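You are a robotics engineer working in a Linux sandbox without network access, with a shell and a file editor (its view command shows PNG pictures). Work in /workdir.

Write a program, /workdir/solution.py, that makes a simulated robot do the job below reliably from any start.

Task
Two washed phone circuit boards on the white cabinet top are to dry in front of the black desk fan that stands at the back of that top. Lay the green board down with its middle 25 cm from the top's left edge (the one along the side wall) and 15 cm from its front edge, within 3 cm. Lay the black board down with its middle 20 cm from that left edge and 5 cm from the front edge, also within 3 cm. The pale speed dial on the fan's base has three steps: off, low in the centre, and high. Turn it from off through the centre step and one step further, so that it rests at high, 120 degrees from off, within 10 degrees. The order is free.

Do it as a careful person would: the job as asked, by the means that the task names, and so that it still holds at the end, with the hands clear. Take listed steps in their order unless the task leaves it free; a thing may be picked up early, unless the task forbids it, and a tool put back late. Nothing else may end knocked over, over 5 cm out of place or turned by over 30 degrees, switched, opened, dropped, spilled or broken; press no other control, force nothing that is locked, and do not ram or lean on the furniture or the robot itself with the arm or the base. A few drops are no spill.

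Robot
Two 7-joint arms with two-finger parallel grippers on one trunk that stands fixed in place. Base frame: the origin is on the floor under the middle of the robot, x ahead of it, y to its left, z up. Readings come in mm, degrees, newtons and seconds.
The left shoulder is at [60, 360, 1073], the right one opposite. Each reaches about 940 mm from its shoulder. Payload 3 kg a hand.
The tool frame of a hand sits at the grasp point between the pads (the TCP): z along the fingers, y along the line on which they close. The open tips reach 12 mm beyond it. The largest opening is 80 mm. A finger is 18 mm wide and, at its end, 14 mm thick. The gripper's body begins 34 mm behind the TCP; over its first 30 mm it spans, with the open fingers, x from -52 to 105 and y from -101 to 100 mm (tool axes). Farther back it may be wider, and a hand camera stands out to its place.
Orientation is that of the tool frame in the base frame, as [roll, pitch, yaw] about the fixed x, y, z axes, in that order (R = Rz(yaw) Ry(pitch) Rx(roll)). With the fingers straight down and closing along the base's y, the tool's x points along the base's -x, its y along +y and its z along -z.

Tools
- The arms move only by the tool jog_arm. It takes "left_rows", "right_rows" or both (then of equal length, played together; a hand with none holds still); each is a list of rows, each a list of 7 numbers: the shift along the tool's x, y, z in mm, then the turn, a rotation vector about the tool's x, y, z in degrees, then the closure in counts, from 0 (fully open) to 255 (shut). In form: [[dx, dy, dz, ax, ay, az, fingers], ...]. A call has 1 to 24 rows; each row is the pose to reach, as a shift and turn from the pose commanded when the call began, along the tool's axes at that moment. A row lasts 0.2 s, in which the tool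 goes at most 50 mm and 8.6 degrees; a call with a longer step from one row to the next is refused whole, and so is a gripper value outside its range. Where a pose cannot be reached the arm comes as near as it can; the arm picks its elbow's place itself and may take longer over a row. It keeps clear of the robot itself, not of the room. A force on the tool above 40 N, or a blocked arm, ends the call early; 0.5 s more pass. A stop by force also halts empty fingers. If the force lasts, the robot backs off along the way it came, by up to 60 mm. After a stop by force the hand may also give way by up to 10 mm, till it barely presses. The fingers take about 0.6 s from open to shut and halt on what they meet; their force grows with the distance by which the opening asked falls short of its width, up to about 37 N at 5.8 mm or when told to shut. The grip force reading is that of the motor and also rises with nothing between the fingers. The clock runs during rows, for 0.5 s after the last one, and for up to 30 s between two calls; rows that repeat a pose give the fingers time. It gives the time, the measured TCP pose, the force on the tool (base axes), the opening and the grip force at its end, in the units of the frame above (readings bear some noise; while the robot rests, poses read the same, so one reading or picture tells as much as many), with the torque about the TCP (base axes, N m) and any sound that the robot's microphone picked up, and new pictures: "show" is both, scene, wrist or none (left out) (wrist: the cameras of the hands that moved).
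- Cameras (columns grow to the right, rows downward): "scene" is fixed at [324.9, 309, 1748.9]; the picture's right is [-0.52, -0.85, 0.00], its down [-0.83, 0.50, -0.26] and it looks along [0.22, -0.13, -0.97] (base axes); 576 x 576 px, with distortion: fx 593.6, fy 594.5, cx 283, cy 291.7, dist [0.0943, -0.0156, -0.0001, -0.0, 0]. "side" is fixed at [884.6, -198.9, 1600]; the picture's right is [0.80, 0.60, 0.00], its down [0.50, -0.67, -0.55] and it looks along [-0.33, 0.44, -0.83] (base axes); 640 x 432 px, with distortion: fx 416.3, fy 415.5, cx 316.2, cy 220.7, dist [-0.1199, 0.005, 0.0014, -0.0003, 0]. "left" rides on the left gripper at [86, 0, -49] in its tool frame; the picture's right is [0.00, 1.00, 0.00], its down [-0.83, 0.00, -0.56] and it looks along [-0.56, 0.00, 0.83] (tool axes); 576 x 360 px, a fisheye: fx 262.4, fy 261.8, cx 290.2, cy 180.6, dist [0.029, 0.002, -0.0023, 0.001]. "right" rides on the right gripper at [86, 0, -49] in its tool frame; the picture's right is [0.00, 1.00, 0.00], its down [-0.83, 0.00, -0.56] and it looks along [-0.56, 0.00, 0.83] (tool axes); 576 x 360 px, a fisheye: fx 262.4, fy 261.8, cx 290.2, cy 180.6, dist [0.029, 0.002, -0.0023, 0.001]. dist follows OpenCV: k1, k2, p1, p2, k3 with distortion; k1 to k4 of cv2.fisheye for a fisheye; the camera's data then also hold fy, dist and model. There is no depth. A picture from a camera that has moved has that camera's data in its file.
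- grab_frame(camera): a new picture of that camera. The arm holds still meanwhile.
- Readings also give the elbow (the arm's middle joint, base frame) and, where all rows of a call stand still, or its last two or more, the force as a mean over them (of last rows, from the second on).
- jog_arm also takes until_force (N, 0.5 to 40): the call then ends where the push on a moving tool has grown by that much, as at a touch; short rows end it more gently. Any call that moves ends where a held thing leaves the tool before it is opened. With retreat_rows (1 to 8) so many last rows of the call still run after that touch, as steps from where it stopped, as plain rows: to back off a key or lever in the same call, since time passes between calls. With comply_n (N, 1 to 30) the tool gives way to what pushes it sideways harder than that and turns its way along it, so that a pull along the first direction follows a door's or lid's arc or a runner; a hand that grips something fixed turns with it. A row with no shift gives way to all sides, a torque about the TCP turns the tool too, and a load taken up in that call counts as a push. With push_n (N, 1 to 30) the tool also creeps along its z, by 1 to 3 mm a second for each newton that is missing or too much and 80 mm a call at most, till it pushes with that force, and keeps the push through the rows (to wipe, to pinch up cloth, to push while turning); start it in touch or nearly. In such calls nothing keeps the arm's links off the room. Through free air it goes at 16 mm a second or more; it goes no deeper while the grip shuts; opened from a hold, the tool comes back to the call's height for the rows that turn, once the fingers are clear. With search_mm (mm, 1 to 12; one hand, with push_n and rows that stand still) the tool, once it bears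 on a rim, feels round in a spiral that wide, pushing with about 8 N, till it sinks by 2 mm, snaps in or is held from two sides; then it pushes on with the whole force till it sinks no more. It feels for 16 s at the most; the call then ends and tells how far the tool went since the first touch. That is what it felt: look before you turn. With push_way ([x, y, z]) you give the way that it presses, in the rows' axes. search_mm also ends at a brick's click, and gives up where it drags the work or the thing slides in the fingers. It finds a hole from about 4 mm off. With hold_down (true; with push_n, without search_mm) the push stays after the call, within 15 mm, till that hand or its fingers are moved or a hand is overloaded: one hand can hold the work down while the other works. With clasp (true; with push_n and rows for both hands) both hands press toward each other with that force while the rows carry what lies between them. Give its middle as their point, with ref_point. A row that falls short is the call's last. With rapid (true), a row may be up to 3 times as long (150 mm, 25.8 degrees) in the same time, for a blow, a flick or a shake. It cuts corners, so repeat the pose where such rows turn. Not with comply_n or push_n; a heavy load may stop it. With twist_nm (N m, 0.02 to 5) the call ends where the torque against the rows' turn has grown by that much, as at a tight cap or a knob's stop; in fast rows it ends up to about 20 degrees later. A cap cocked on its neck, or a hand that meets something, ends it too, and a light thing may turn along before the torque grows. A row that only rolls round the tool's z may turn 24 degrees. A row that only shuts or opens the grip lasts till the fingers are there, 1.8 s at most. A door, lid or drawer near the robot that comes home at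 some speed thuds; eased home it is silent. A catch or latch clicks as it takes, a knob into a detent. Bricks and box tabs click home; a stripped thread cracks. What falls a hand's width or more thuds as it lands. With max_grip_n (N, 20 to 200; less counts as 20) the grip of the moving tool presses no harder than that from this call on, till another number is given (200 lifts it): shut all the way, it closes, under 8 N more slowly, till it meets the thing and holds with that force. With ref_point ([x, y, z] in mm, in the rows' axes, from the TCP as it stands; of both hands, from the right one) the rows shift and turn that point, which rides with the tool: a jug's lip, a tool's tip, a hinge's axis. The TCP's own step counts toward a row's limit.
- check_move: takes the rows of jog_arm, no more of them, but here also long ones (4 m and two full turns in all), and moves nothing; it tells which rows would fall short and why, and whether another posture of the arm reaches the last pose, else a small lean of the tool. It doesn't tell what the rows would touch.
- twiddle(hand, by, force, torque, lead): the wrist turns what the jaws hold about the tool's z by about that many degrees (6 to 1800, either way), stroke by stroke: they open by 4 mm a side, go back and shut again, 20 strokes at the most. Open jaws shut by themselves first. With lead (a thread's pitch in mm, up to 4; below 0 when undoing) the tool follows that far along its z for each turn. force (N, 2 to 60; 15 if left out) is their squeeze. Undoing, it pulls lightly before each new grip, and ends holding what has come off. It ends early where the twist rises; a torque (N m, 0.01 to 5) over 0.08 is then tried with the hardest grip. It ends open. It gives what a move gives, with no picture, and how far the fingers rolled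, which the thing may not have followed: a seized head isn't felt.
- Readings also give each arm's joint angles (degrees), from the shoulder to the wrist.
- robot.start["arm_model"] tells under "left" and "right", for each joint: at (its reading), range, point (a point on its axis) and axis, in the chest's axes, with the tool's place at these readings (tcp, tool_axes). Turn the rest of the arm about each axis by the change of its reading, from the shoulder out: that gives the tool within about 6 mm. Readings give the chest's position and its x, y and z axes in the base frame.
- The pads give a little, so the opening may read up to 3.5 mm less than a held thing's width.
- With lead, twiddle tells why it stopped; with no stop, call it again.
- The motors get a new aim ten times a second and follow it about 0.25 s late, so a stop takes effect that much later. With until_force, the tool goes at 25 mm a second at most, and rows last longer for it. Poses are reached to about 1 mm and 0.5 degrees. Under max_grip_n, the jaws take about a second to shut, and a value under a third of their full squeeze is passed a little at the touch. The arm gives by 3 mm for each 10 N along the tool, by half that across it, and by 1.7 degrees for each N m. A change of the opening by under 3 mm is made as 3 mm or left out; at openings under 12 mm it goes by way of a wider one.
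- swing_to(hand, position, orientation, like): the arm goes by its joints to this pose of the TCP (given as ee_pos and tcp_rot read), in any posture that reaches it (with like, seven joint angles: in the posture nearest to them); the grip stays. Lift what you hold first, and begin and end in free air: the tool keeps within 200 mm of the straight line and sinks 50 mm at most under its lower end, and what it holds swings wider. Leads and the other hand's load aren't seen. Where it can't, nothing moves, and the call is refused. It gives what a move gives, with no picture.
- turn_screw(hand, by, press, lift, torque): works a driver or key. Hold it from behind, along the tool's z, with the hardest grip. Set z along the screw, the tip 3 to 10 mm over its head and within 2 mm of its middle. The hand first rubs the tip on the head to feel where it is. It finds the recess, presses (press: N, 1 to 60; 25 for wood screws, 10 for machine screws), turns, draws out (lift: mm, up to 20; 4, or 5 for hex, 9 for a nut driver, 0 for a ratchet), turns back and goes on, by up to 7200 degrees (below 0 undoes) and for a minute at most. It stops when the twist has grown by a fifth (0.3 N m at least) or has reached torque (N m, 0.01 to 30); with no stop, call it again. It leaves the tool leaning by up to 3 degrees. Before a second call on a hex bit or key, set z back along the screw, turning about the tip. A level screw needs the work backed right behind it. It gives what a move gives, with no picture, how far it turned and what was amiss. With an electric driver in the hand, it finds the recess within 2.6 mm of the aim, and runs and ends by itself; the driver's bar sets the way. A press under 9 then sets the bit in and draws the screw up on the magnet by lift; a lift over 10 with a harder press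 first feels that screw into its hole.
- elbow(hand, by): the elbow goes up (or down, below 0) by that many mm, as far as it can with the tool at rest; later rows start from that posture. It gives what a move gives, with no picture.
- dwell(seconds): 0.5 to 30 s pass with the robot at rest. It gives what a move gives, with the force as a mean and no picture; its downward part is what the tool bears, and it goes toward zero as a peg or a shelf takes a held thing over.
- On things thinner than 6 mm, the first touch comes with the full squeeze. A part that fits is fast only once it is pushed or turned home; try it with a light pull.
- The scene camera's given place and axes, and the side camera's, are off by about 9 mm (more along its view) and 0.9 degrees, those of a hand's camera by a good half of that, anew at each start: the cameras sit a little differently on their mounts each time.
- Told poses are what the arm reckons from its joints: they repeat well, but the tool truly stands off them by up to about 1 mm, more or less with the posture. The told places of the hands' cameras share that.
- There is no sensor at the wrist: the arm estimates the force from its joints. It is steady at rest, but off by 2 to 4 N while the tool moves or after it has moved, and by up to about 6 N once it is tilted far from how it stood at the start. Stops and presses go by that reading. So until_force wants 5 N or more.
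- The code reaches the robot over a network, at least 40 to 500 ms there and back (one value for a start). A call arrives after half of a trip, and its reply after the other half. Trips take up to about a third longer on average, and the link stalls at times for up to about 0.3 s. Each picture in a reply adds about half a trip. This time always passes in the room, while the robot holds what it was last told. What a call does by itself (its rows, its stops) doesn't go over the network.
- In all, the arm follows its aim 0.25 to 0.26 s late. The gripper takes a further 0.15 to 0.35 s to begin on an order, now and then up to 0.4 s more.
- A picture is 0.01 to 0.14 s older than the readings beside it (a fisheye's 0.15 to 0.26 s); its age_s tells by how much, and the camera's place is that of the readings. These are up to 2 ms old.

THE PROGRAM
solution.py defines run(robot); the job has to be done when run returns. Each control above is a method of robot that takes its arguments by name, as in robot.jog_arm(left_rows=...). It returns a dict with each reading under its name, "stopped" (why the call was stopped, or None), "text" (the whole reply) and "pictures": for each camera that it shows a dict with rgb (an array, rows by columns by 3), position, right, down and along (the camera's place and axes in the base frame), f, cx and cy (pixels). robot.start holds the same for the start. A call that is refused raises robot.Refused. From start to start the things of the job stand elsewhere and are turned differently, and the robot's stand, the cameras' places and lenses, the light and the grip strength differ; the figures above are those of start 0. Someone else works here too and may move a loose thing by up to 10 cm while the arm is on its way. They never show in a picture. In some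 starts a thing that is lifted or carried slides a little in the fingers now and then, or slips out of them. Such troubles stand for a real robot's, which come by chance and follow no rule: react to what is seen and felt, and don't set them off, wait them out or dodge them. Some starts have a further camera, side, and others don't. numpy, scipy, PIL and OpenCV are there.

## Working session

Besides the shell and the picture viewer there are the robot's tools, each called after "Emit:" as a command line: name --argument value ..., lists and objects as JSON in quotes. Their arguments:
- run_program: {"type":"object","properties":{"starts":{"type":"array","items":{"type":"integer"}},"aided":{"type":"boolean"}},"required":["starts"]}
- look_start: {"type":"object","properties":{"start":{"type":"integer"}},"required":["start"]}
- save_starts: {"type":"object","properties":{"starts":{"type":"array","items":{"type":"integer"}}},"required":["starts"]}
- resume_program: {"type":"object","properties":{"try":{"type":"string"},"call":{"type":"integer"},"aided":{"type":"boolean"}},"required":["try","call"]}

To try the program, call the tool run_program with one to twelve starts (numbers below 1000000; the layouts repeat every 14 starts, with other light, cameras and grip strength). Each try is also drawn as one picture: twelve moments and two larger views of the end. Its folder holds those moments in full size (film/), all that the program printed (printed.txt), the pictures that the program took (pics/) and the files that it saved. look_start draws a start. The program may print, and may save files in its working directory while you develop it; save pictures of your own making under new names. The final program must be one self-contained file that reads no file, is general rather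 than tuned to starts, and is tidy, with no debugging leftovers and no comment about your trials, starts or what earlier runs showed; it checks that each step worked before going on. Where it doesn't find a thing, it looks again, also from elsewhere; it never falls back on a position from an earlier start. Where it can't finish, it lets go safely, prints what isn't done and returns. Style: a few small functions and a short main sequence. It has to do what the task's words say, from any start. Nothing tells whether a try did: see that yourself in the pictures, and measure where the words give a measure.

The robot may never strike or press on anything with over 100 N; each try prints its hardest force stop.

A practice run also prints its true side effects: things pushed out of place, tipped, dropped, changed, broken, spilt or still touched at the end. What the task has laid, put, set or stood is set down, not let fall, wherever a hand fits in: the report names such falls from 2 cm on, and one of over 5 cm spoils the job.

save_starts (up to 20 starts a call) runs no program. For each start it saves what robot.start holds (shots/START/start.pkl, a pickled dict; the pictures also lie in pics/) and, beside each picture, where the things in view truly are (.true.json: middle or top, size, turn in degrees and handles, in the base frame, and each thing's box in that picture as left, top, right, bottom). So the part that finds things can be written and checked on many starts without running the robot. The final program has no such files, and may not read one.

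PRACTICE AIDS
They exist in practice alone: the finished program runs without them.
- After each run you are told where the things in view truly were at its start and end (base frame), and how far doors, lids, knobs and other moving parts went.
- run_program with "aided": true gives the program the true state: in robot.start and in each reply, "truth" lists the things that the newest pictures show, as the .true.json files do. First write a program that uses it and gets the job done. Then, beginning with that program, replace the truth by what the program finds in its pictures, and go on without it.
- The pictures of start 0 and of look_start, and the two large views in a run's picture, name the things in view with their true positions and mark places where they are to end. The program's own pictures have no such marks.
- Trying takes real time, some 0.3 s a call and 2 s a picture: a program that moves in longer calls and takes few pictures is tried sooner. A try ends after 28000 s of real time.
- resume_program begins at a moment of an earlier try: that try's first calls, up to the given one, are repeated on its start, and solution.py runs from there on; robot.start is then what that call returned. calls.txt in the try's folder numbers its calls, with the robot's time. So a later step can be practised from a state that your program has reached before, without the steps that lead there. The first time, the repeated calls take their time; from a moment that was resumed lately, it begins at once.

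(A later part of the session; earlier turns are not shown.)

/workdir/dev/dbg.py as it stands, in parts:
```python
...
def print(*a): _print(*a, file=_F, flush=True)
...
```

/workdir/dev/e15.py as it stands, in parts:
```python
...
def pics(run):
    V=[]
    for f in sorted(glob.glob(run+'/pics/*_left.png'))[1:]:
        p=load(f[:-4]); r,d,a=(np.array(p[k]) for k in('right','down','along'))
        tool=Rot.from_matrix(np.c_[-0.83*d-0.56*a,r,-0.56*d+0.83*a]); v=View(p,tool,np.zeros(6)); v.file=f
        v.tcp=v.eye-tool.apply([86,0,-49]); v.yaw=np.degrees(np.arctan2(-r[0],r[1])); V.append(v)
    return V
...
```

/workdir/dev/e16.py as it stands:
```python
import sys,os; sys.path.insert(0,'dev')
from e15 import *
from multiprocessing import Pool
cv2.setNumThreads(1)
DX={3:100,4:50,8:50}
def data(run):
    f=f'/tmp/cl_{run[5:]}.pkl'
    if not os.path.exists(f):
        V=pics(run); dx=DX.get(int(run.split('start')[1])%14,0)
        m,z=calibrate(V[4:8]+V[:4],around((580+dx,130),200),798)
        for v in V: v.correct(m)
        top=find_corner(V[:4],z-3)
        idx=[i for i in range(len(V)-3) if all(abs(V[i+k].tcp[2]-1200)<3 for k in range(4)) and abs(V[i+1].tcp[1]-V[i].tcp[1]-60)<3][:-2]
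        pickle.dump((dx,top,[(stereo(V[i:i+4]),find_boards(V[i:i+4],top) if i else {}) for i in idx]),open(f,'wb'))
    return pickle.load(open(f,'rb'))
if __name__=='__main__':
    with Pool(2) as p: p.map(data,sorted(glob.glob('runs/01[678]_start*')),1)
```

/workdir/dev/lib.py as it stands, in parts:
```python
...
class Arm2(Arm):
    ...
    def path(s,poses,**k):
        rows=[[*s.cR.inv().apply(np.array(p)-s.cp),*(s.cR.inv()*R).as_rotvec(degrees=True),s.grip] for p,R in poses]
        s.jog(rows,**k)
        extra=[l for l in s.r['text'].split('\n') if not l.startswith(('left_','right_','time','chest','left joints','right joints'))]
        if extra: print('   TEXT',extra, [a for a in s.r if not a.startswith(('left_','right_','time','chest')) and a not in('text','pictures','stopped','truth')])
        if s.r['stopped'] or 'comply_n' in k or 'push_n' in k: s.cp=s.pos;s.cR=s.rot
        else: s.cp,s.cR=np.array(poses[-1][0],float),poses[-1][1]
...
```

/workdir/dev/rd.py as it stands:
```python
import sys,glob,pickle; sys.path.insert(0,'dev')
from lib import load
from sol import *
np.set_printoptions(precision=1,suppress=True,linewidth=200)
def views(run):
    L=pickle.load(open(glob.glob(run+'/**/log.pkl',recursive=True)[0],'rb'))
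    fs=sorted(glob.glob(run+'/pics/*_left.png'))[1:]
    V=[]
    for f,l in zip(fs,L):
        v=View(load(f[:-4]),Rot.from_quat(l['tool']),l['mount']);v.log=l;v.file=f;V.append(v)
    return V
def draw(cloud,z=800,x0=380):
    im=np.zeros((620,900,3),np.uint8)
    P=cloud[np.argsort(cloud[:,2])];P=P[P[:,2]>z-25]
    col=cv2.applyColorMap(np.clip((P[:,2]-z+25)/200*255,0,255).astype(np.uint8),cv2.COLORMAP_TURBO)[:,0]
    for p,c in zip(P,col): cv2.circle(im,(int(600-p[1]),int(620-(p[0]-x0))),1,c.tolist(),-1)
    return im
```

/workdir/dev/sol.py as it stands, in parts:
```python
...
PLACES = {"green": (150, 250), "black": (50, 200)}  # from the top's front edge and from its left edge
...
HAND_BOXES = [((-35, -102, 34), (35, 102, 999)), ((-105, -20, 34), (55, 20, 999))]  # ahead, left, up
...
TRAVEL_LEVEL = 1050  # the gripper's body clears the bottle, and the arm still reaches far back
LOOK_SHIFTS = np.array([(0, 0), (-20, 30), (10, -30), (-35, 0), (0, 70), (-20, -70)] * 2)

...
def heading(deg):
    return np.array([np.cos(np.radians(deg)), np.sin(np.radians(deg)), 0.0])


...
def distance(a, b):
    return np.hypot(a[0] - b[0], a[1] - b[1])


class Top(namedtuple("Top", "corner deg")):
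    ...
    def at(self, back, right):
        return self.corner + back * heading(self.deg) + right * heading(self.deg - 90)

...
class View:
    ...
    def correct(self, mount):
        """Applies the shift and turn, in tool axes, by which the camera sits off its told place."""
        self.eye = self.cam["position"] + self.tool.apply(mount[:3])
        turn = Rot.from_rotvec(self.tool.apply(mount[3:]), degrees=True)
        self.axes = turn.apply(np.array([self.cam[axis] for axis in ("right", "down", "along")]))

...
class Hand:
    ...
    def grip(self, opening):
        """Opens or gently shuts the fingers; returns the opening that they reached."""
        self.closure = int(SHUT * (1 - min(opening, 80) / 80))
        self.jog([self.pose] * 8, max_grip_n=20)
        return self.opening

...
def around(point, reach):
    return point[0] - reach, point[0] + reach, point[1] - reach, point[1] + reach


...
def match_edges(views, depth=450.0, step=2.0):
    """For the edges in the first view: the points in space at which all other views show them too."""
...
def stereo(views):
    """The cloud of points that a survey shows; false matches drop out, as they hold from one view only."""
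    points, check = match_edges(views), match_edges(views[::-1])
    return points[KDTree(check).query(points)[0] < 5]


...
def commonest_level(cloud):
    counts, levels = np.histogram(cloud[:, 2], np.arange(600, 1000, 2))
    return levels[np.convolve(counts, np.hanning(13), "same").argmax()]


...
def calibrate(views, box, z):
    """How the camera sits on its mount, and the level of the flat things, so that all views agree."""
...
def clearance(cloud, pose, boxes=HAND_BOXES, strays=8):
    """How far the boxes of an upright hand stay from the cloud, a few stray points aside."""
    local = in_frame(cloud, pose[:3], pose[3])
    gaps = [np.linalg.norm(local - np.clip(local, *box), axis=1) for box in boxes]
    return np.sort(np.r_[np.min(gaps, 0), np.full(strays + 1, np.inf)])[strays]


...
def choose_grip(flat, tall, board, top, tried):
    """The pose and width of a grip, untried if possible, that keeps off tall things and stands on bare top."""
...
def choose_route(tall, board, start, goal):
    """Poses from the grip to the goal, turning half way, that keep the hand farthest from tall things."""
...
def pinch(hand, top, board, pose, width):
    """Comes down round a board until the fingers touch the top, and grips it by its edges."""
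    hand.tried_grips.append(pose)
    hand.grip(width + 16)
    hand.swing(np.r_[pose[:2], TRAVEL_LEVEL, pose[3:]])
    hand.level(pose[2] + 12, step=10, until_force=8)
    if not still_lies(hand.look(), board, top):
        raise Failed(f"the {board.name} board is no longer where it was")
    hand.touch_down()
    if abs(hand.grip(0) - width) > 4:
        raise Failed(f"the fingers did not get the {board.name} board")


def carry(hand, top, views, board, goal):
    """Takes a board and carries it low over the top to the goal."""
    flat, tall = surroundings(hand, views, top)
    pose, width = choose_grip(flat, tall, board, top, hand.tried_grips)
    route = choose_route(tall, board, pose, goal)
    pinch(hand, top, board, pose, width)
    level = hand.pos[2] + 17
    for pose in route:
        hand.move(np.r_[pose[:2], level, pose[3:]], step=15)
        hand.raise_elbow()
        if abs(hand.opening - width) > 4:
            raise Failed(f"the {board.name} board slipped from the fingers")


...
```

Emit:
run_program --starts '[29,34]'

```text
start 29: the program ran to its end; ended at 274 s after 140 calls; force stops 0; side effects: none; picture: runs/020_start29/film.png
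truly, at the start (base frame, mm): water-damaged green board middle [657.0, 143.0, 802.0], turned -83.0 degrees; spares cabinet top top [600.0, 190.0, 800.0], turned -90.0 degrees; water-damaged black board middle [499.0, 119.0, 802.0], turned 167.0 degrees; desk fan speed dial middle [787.0, 353.0, 847.0], turned to 0.0 degrees (shut 0.0, open 120.0); bath lid middle [758.0, 0.0, 915.0], turned to -0.0 degrees (shut 0.0, open 105.0); bath start key middle [679.0, -26.0, 850.0], slid to -0.0 (shut 0.0, open 2.0); spray bottle trigger middle [567.0, 484.0, 1025.0], turned to -0.0 degrees (shut 0.0, open 20.0); ultrasonic bath middle [752.0, 0.0, 855.0], turned -90.0 degrees; grey tool pot middle [650.0, -110.0, 840.0], turned -90.0 degrees; flux remover spray middle [580.0, 450.0, 935.0], turned -70.0 degrees; clear beaker middle [545.0, -95.0, 853.0], turned -90.0 degrees; antistatic brush middle [468.0, -1.0, 804.0], turned -86.0 degrees; yellow microfibre cloth middle [774.0, 182.0, 801.0], its own corners [[701.0, 252.0, 804.0], [705.0, 115.0, 801.0], [842.0, 115.0, 804.0], [839.0, 252.0, 801.0]], 100% lying open; dial middle [900.0, 165.0, 848.0], turned to 0.0 degrees (shut 0.0, open 355.0); bath cleaning tablet middle [917.0, 67.0, 807.0], turned -90.0 degrees; batteries drawer middle [614.0, 8.0, 677.0], slid to 0.0 (shut 0.0, open 340.0)
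truly, at the end (base frame, mm): water-damaged green board middle [598.0, 280.0, 802.0], turned -45.0 degrees; spares cabinet top top [600.0, 190.0, 800.0], turned -90.0 degrees; water-damaged black board middle [496.0, 330.0, 802.0], turned -165.0 degrees; desk fan speed dial middle [787.0, 353.0, 847.0], turned to 120.0 degrees (shut 0.0, open 120.0); spray bottle trigger middle [567.0, 484.0, 1025.0], turned to -0.0 degrees (shut 0.0, open 20.0); desk fan vanes middle [814.0, 360.0, 1065.0], turned to 256475.0 degrees (shut 0.0, open 180.0); bath lid middle [758.0, 0.0, 915.0], turned to -0.0 degrees (shut 0.0, open 105.0); warmer switch middle [537.0, -436.0, 783.0], slid to -0.0 (shut 0.0, open 16.0); clear beaker middle [545.0, -95.0, 853.0], turned -90.0 degrees; bath start key middle [679.0, -26.0, 850.0], slid to -0.0 (shut 0.0, open 2.0); antistatic brush middle [468.0, -1.0, 804.0], turned -86.0 degrees; screen warmer middle [620.0, -370.0, 785.0], turned -90.0 degrees; blue opening pick middle [538.0, -215.0, 750.0], turned -81.0 degrees; flux remover spray middle [580.0, 450.0, 935.0], turned -70.0 degrees
truly, parts that move: desk fan speed dial turns from 0 (shut) to 120 (open) degrees: 0 at the start, 0 to 120 on the way, 120 at the end; bath lid turns from 0 (shut) to 105 (open) degrees: -0 at the start, -0 to -0 on the way, -0 at the end; bath start key slides from 0 (shut) to 2 (open) mm: -0 at the start, -0 to -0 on the way, -0 at the end; spray bottle trigger turns from 0 (shut) to 20 (open) degrees: -0 at the start, -0 to -0 on the way, -0 at the end; dial turns from 0 (shut) to 355 (open) degrees: 0 at the start, 0 to 0 on the way, 0 at the end; batteries drawer slides from 0 (shut) to 340 (open) mm: 0 at the start, 0 to 0 on the way, 0 at the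 end; desk fan vanes turns from 0 (shut) to 180 (open) degrees: 0 at the start, 0 to 256475 on the way, 256475 at the end; warmer switch slides from 0 (shut) to 16 (open) mm: -0 at the start, -0 to -0 on the way, -0 at the end
Both boards are laid and the dial is at high.

start 34: the program ran to its end; ended at 429 s after 188 calls; force stops 0; side effects: none; picture: runs/020_start34/film.png
truly, at the start (base frame, mm): water-damaged green board middle [662.0, 131.0, 802.0], turned 178.0 degrees; spares cabinet top top [600.0, 190.0, 800.0], turned -90.0 degrees; water-damaged black board middle [540.0, 101.0, 802.0], turned 26.0 degrees; desk fan speed dial middle [787.0, 353.0, 847.0], turned to 0.0 degrees (shut 0.0, open 120.0); clear beaker middle [545.0, -95.0, 853.0], turned -90.0 degrees; bath start key middle [679.0, -26.0, 850.0], slid to -0.0 (shut 0.0, open 2.0); bath lid middle [758.0, 0.0, 915.0], turned to -0.0 degrees (shut 0.0, open 105.0); grey tool pot middle [650.0, -110.0, 840.0], turned -90.0 degrees; antistatic brush middle [468.0, -1.0, 804.0], turned -86.0 degrees; spray bottle trigger middle [568.0, 484.0, 1025.0], turned to -0.0 degrees (shut 0.0, open 20.0); ultrasonic bath middle [752.0, 0.0, 855.0], turned -90.0 degrees; flux remover spray middle [580.0, 450.0, 935.0], turned -70.0 degrees; blue opening pick middle [579.0, -214.0, 750.0], turned -100.0 degrees; blue opening pick middle [538.0, -215.0, 750.0], turned -81.0 degrees; blue opening pick middle [619.0, -214.0, 750.0], turned -95.0 degrees; batteries drawer middle [614.0, 8.0, 677.0], slid to 0.0 (shut 0.0, open 340.0)
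truly, at the end (base frame, mm): water-damaged green board middle [597.0, 283.0, 802.0], turned -135.0 degrees; spares cabinet top top [600.0, 190.0, 800.0], turned -90.0 degrees; water-damaged black board middle [497.0, 332.0, 802.0], turned 45.0 degrees; desk fan speed dial middle [787.0, 353.0, 847.0], turned to 120.0 degrees (shut 0.0, open 120.0); spray bottle trigger middle [568.0, 484.0, 1025.0], turned to -0.0 degrees (shut 0.0, open 20.0); desk fan vanes middle [814.0, 360.0, 1065.0], turned to 268308.8 degrees (shut 0.0, open 180.0); bath lid middle [758.0, 0.0, 915.0], turned to -0.0 degrees (shut 0.0, open 105.0); warmer switch middle [537.0, -436.0, 783.0], slid to -0.0 (shut 0.0, open 16.0); clear beaker middle [545.0, -95.0, 853.0], turned -90.0 degrees; bath start key middle [679.0, -26.0, 850.0], slid to -0.0 (shut 0.0, open 2.0); antistatic brush middle [468.0, -1.0, 804.0], turned -86.0 degrees; screen warmer middle [620.0, -370.0, 785.0], turned -90.0 degrees; flux remover spray middle [580.0, 450.0, 935.0], turned -70.0 degrees; blue opening pick middle [538.0, -215.0, 750.0], turned -81.0 degrees
truly, parts that move: desk fan speed dial turns from 0 (shut) to 120 (open) degrees: 0 at the start, 0 to 120 on the way, 120 at the end; bath start key slides from 0 (shut) to 2 (open) mm: -0 at the start, -0 to -0 on the way, -0 at the end; bath lid turns from 0 (shut) to 105 (open) degrees: -0 at the start, -0 to -0 on the way, -0 at the end; spray bottle trigger turns from 0 (shut) to 20 (open) degrees: -0 at the start, -0 to -0 on the way, -0 at the end; batteries drawer slides from 0 (shut) to 340 (open) mm: 0 at the start, 0 to 0 on the way, 0 at the end; warmer switch slides from 0 (shut) to 16 (open) mm: -0 at the start, -0 to -0 on the way, -0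 at the end; desk fan vanes turns from 0 (shut) to 180 (open) degrees: 0 at the start, 0 to 268309 on the way, 268309 at the end; dial turns from 0 (shut) to 355 (open) degrees: 0 at the start, 0 to 0 on the way, 0 at the end
Looking again: the black board is no longer where it was.
Looking again: there is no room for the hand on the way to the board's place.
Looking again: there is no room for the hand on the way to the board's place.
Looking again: there is no room for the hand on the way to the board's place.
Both boards are laid and the dial is at high.
```

```bash
cd /workdir; cat > dev/e29.py <<'E'
import sys; sys.path.insert(0,'dev')
from e16 import *
import sol
dx,top,S=data('runs/020_start34'); pool=deque(maxlen=3); ims=[]
for i,(c,B) in enumerate(S):
    pool.append(c[c[:,2]>top.z+25]); tall=np.concatenate(pool); flat=c[c[:,2]<=top.z+25]
    goals={n:top.at(*p) for n,p in PLACES.items()}
    astray=[b for b in B.values() if distance(b.xy,goals[b.name])>12]
    if not astray: continue
    b=min(astray,key=lambda b:min(distance(b.xy,goals[n]) for n in goals if n!=b.name))
    p,w=choose_grip(flat,tall,b,top,[]); half=(p[:2]+goals[b.name][:2])/2
    leg=[round(clearance(tall,np.r_[q,p[2:]]),1) for q in np.linspace(p[:2],half,5)]
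    try: r=choose_route(tall,b,p,goals[b.name]); res=r[-1].round()
    except Failed: res='FAIL'
    print(i,{n:(x.xy.round().tolist(),x.deg) for n,x in B.items()},b.name,p.round(),'first leg',leg,res)
    if isinstance(res,str):
        im=draw(np.r_[flat,tall])
        for q in np.linspace(p[:2],half,3):
          for (a0,l0,_),(a1,l1,_) in HAND_BOXES:
            P=[np.r_[q,0]+a*heading(p[3])+l*heading(p[3]+90) for a,l in ((a0,l0),(a0,l1),(a1,l1),(a1,l0))]
            cv2.polylines(im,[np.int32([(600-u[1],620-(u[0]-380)) for u in P])],True,(255,255,255))
        ims.append(im[100:600,50:750])
if ims: cv2.imwrite('dev/o.png',np.hstack(ims[:2]))
E
python3 dev/e29.py
```

```text
1 {'green': ([662.0, 130.0], np.float64(-2.0)), 'black': ([539.0, 102.0], np.float64(27.0))} black [539. 102. 810.  27.   0.] first leg [np.float64(48.8), np.float64(56.8), np.float64(75.3), np.float64(98.9), np.float64(98.9)] [497. 333. 810.  35.   0.]
2 {'green': ([662.0, 130.0], np.float64(177.0)), 'black': ([583.0, 174.0], np.float64(19.0))} black [583. 174. 810.  19.   0.] first leg [np.float64(49.9), np.float64(72.3), np.float64(71.5), np.float64(58.0), np.float64(47.1)] [497. 333. 810.  45.   0.]
3 {'green': ([662.0, 130.0], np.float64(177.5)), 'black': ([496.0, 333.0], np.float64(45.0))} green [662. 130. 810. -92.   0.] first leg [np.float64(21.7), np.float64(3.8), np.float64(0.0), np.float64(0.0), np.float64(6.7)] FAIL
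4 {'green': ([662.0, 130.0], np.float64(177.5)), 'black': ([496.0, 333.0], np.float64(45.5))} green [662. 130. 810. -92.   0.] first leg [np.float64(21.5), np.float64(3.7), np.float64(0.0), np.float64(0.0), np.float64(6.8)] FAIL
5 {'green': ([662.0, 130.0], np.float64(178.0)), 'black': ([496.0, 333.0], np.float64(45.0))} green [662. 122. 810. -92.   0.] first leg [np.float64(17.8), np.float64(11.4), np.float64(0.0), np.float64(0.0), np.float64(7.3)] FAIL
6 {'green': ([662.0, 130.0], np.float64(-0.5)), 'black': ([496.0, 333.0], np.float64(45.5))} green [662. 130. 810. -90.   0.] first leg [np.float64(27.9), np.float64(47.0), np.float64(66.7), np.float64(87.0), np.float64(83.6)] [597. 283. 810. -45.   0.]
```

View /workdir/dev/o.png

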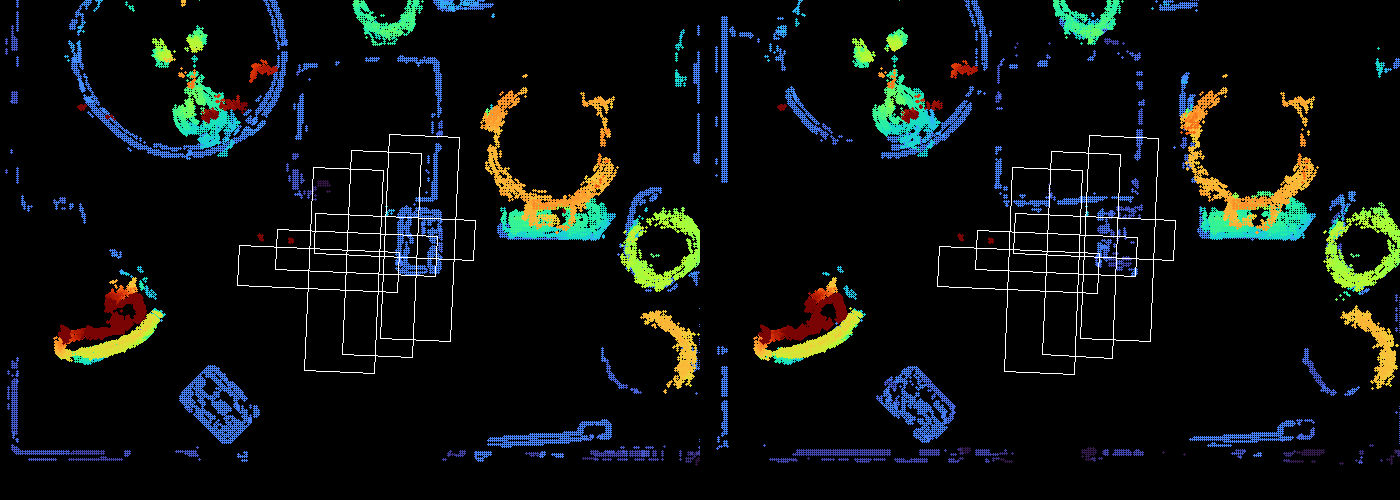

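```bash
cd /workdir && cat > dev/e30.py <<'E'
import sys; sys.path.insert(0,'dev')
from e16 import *
runs=sorted(glob.glob('runs/01[678]_start*'))+['runs/020_start34']
def spread(t):
    T=KDTree(t); return T.query_ball_point(t,20,return_length=True)-T.query_ball_point(t,7,return_length=True)
G=[];Rl={k:[] for k in('beaker','bath','pot','bottle','fan')};n=0
for run in runs:
    dx,top,S=data(run)
    for i,(c,B) in enumerate(S):
        t=c[c[:,2]>top.z+25]; s=spread(t); n+=1; x,y=t[:,0]-dx,t[:,1]
        g=(x>440)&(x<700)&(y>70)&(y<370)&(t[:,2]>top.z+40)
        if g.sum()>3: print(run,i,'ghost n',g.sum(),np.median(t[g],0).round(),'spread',np.percentile(s[g],[0,50,100]))
        for k,(cx,cy,r) in dict(beaker=(545,-95,52),bath=(745,0,90),pot=(650,-110,45),bottle=(580,450,60),fan=(820,360,130)).items():
            Rl[k].append(s[np.hypot(x-cx,y-cy)<r])
print(n,'surveys')
for k,v in Rl.items(): v=np.concatenate(v); print(k,len(v)//n,'share lost at',{th:round((v<th).mean(),3) for th in(1,5,10,20)})
E
python3 dev/e30.py
```

```text
runs/020_start34 3 ghost n 39 [ 661.  260. 1082.] spread [0. 0. 0.]
73 surveys
beaker 290 share lost at {1: np.float64(0.002), 5: np.float64(0.004), 10: np.float64(0.008), 20: np.float64(0.017)}
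bath 1785 share lost at {1: np.float64(0.001), 5: np.float64(0.003), 10: np.float64(0.007), 20: np.float64(0.02)}
pot 485 share lost at {1: np.float64(0.001), 5: np.float64(0.005), 10: np.float64(0.015), 20: np.float64(0.038)}
bottle 2223 share lost at {1: np.float64(0.001), 5: np.float64(0.002), 10: np.float64(0.005), 20: np.float64(0.012)}
fan 877 share lost at {1: np.float64(0.006), 5: np.float64(0.018), 10: np.float64(0.035), 20: np.float64(0.068)}
```

```bash
cd /workdir && python3 - <<'E'
s=open('dev/sol.py').read()
old='''    """The cloud of points that a survey shows; false matches drop out, as they hold from one view only."""
    points, check = match_edges(views), match_edges(views[::-1])
    return points[KDTree(check).query(points)[0] < 5]
'''
new='''    """The cloud of points that a survey shows, without false matches: lone specks, or seen from one view only."""
    points, check = match_edges(views), match_edges(views[::-1])
    points = points[KDTree(check).query(points)[0] < 5]
    near, wide = (KDTree(points).query_ball_point(points, reach, return_length=True) for reach in (7, 20))
    return points[wide - near > 4]
'''
assert old in s; s=s.replace(old,new)
old='''    hand.tried_grips.append(pose)
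    hand.grip(width + 16)
'''
assert old in s; s=s.replace(old,'''    hand.grip(width + 16)
''')
old='''    route = choose_route(tall, board, pose, goal)
'''
assert old in s; s=s.replace(old,'''    hand.tried_grips.append(pose)
'''+old)
old='(-20, -70)] * 2)'
assert old in s; s=s.replace(old,'(-20, -70)] * 3)')
open('dev/sol.py','w').write(s)
E
cat > dev/e31.py <<'E'
import sys,time; sys.path.insert(0,'dev')
from e15 import *
V=pics('runs/020_start34'); m,z=calibrate(V[4:8]+V[:4],around((580,130),200),798)
print('level first survey',commonest_level(stereo(pics('runs/020_start34')[:4])))
for v in V: v.correct(m)
t=time.time(); c=stereo(V[18:22]); print(len(c),round(time.time()-t,1),'s; specks left',((c[:,0]<700)&(c[:,1]>70)&(c[:,1]<370)&(c[:,2]>850)).sum())
e=np.empty((0,3)); print(KDTree(e).query_ball_point(e,7,return_length=True).shape)
E
python3 dev/e31.py; awk 'length>120' dev/sol.py | wc -l; diff dev/sol_v2.py dev/sol.py; cp dev/sol.py dev/sol_v4.py; cp dev/sol.py solution.py
```

```text
level first survey 798
13938 1.8 s; specks left 0
(0,)
0
36c36
< LOOK_SHIFTS = np.array([(0, 0), (-20, 30), (10, -30), (-35, 0), (0, 70), (-20, -70)] * 2)
---
> LOOK_SHIFTS = np.array([(0, 0), (-20, 30), (10, -30), (-35, 0), (0, 70), (-20, -70)] * 3)
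255c255
<     """The cloud of points that a survey shows; false matches drop out, as they hold from one view only."""
---
>     """The cloud of points that a survey shows, without false matches: lone specks, or seen from one view only."""
257c257,259
<     return points[KDTree(check).query(points)[0] < 5]
---
>     points = points[KDTree(check).query(points)[0] < 5]
>     near, wide = (KDTree(points).query_ball_point(points, reach, return_length=True) for reach in (7, 20))
>     return points[wide - near > 4]
418,419c420,423
<     plane = grid(*around(board.xy, 60), top.z + 3, 1.0)
<     return side_votes(view.slopes(plane), board.deg, SIZES[board.name])[:, 58:63, 58:63].mean(0).max() > 0.7
---
>     """Whether a board's sides show in their places; in the hand's shadow they may be darker or brighter."""
>     slopes = view.slopes(grid(*around(board.xy, 60), top.z + 3, 1.0))
>     votes = np.maximum(*[side_votes(sign * slopes, board.deg, SIZES[board.name]) for sign in (1, -1)])
>     return votes[:, 58:63, 58:63].mean(0).max() > 0.65
434a439,451
> def whole_rims(tall, top, step=3.0):
>     """The circles that complete arcs in the cloud, as only a part of a clear vessel's rim shows."""
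>     ring, radii = np.array([heading(deg) for deg in range(0, 360, 8)]), np.arange(30, 72, step)
>     rims = []
>     for z in top.z + np.arange(40, 160, 8):
>         plane, layer = grid(*top.box, z, step), KDTree(tall[np.abs(tall[:, 2] - z) < 8, :2])
>         filled = np.float32(layer.query(plane[..., :2], distance_upper_bound=4)[0] < 4)[..., None]
>         shares = [edge_votes(filled, radius / step * ring[:, :2], np.ones(1)) for radius in radii]
>         for radius, on, outside in zip(radii, shares, shares[3:]):
>             rims += [middle + radius * ring for middle in plane[on - outside > 0.4]]
>     return np.concatenate([tall, *rims])
> 
> 
439c456
<     grips = []
---
>     maybe_tall, grips = whole_rims(tall, top), []
448,449c465,467
<             merit = 12 * np.log(min(room, 90)) + 3 * min(bare, 5) + 6 * across - 30 * abs(off_centre) - abs(yaw) / 50
<             grips.append((merit - 50 * sum(np.abs(pose - old).max() < 5 for old in tried), pose, width))
---
>             safety = 12 * np.log(min(room, 90)) + 3 * min(clearance(maybe_tall, pose), 8) + 3 * min(bare, 5)
>             ease = 6 * across - 30 * abs(off_centre) - abs(yaw) / 50
>             grips.append((safety + ease - 50 * sum(np.abs(pose - old).max() < 5 for old in tried), pose, width))
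474d491
<     hand.tried_grips.append(pose)
488a506
>     hand.tried_grips.append(pose)
```

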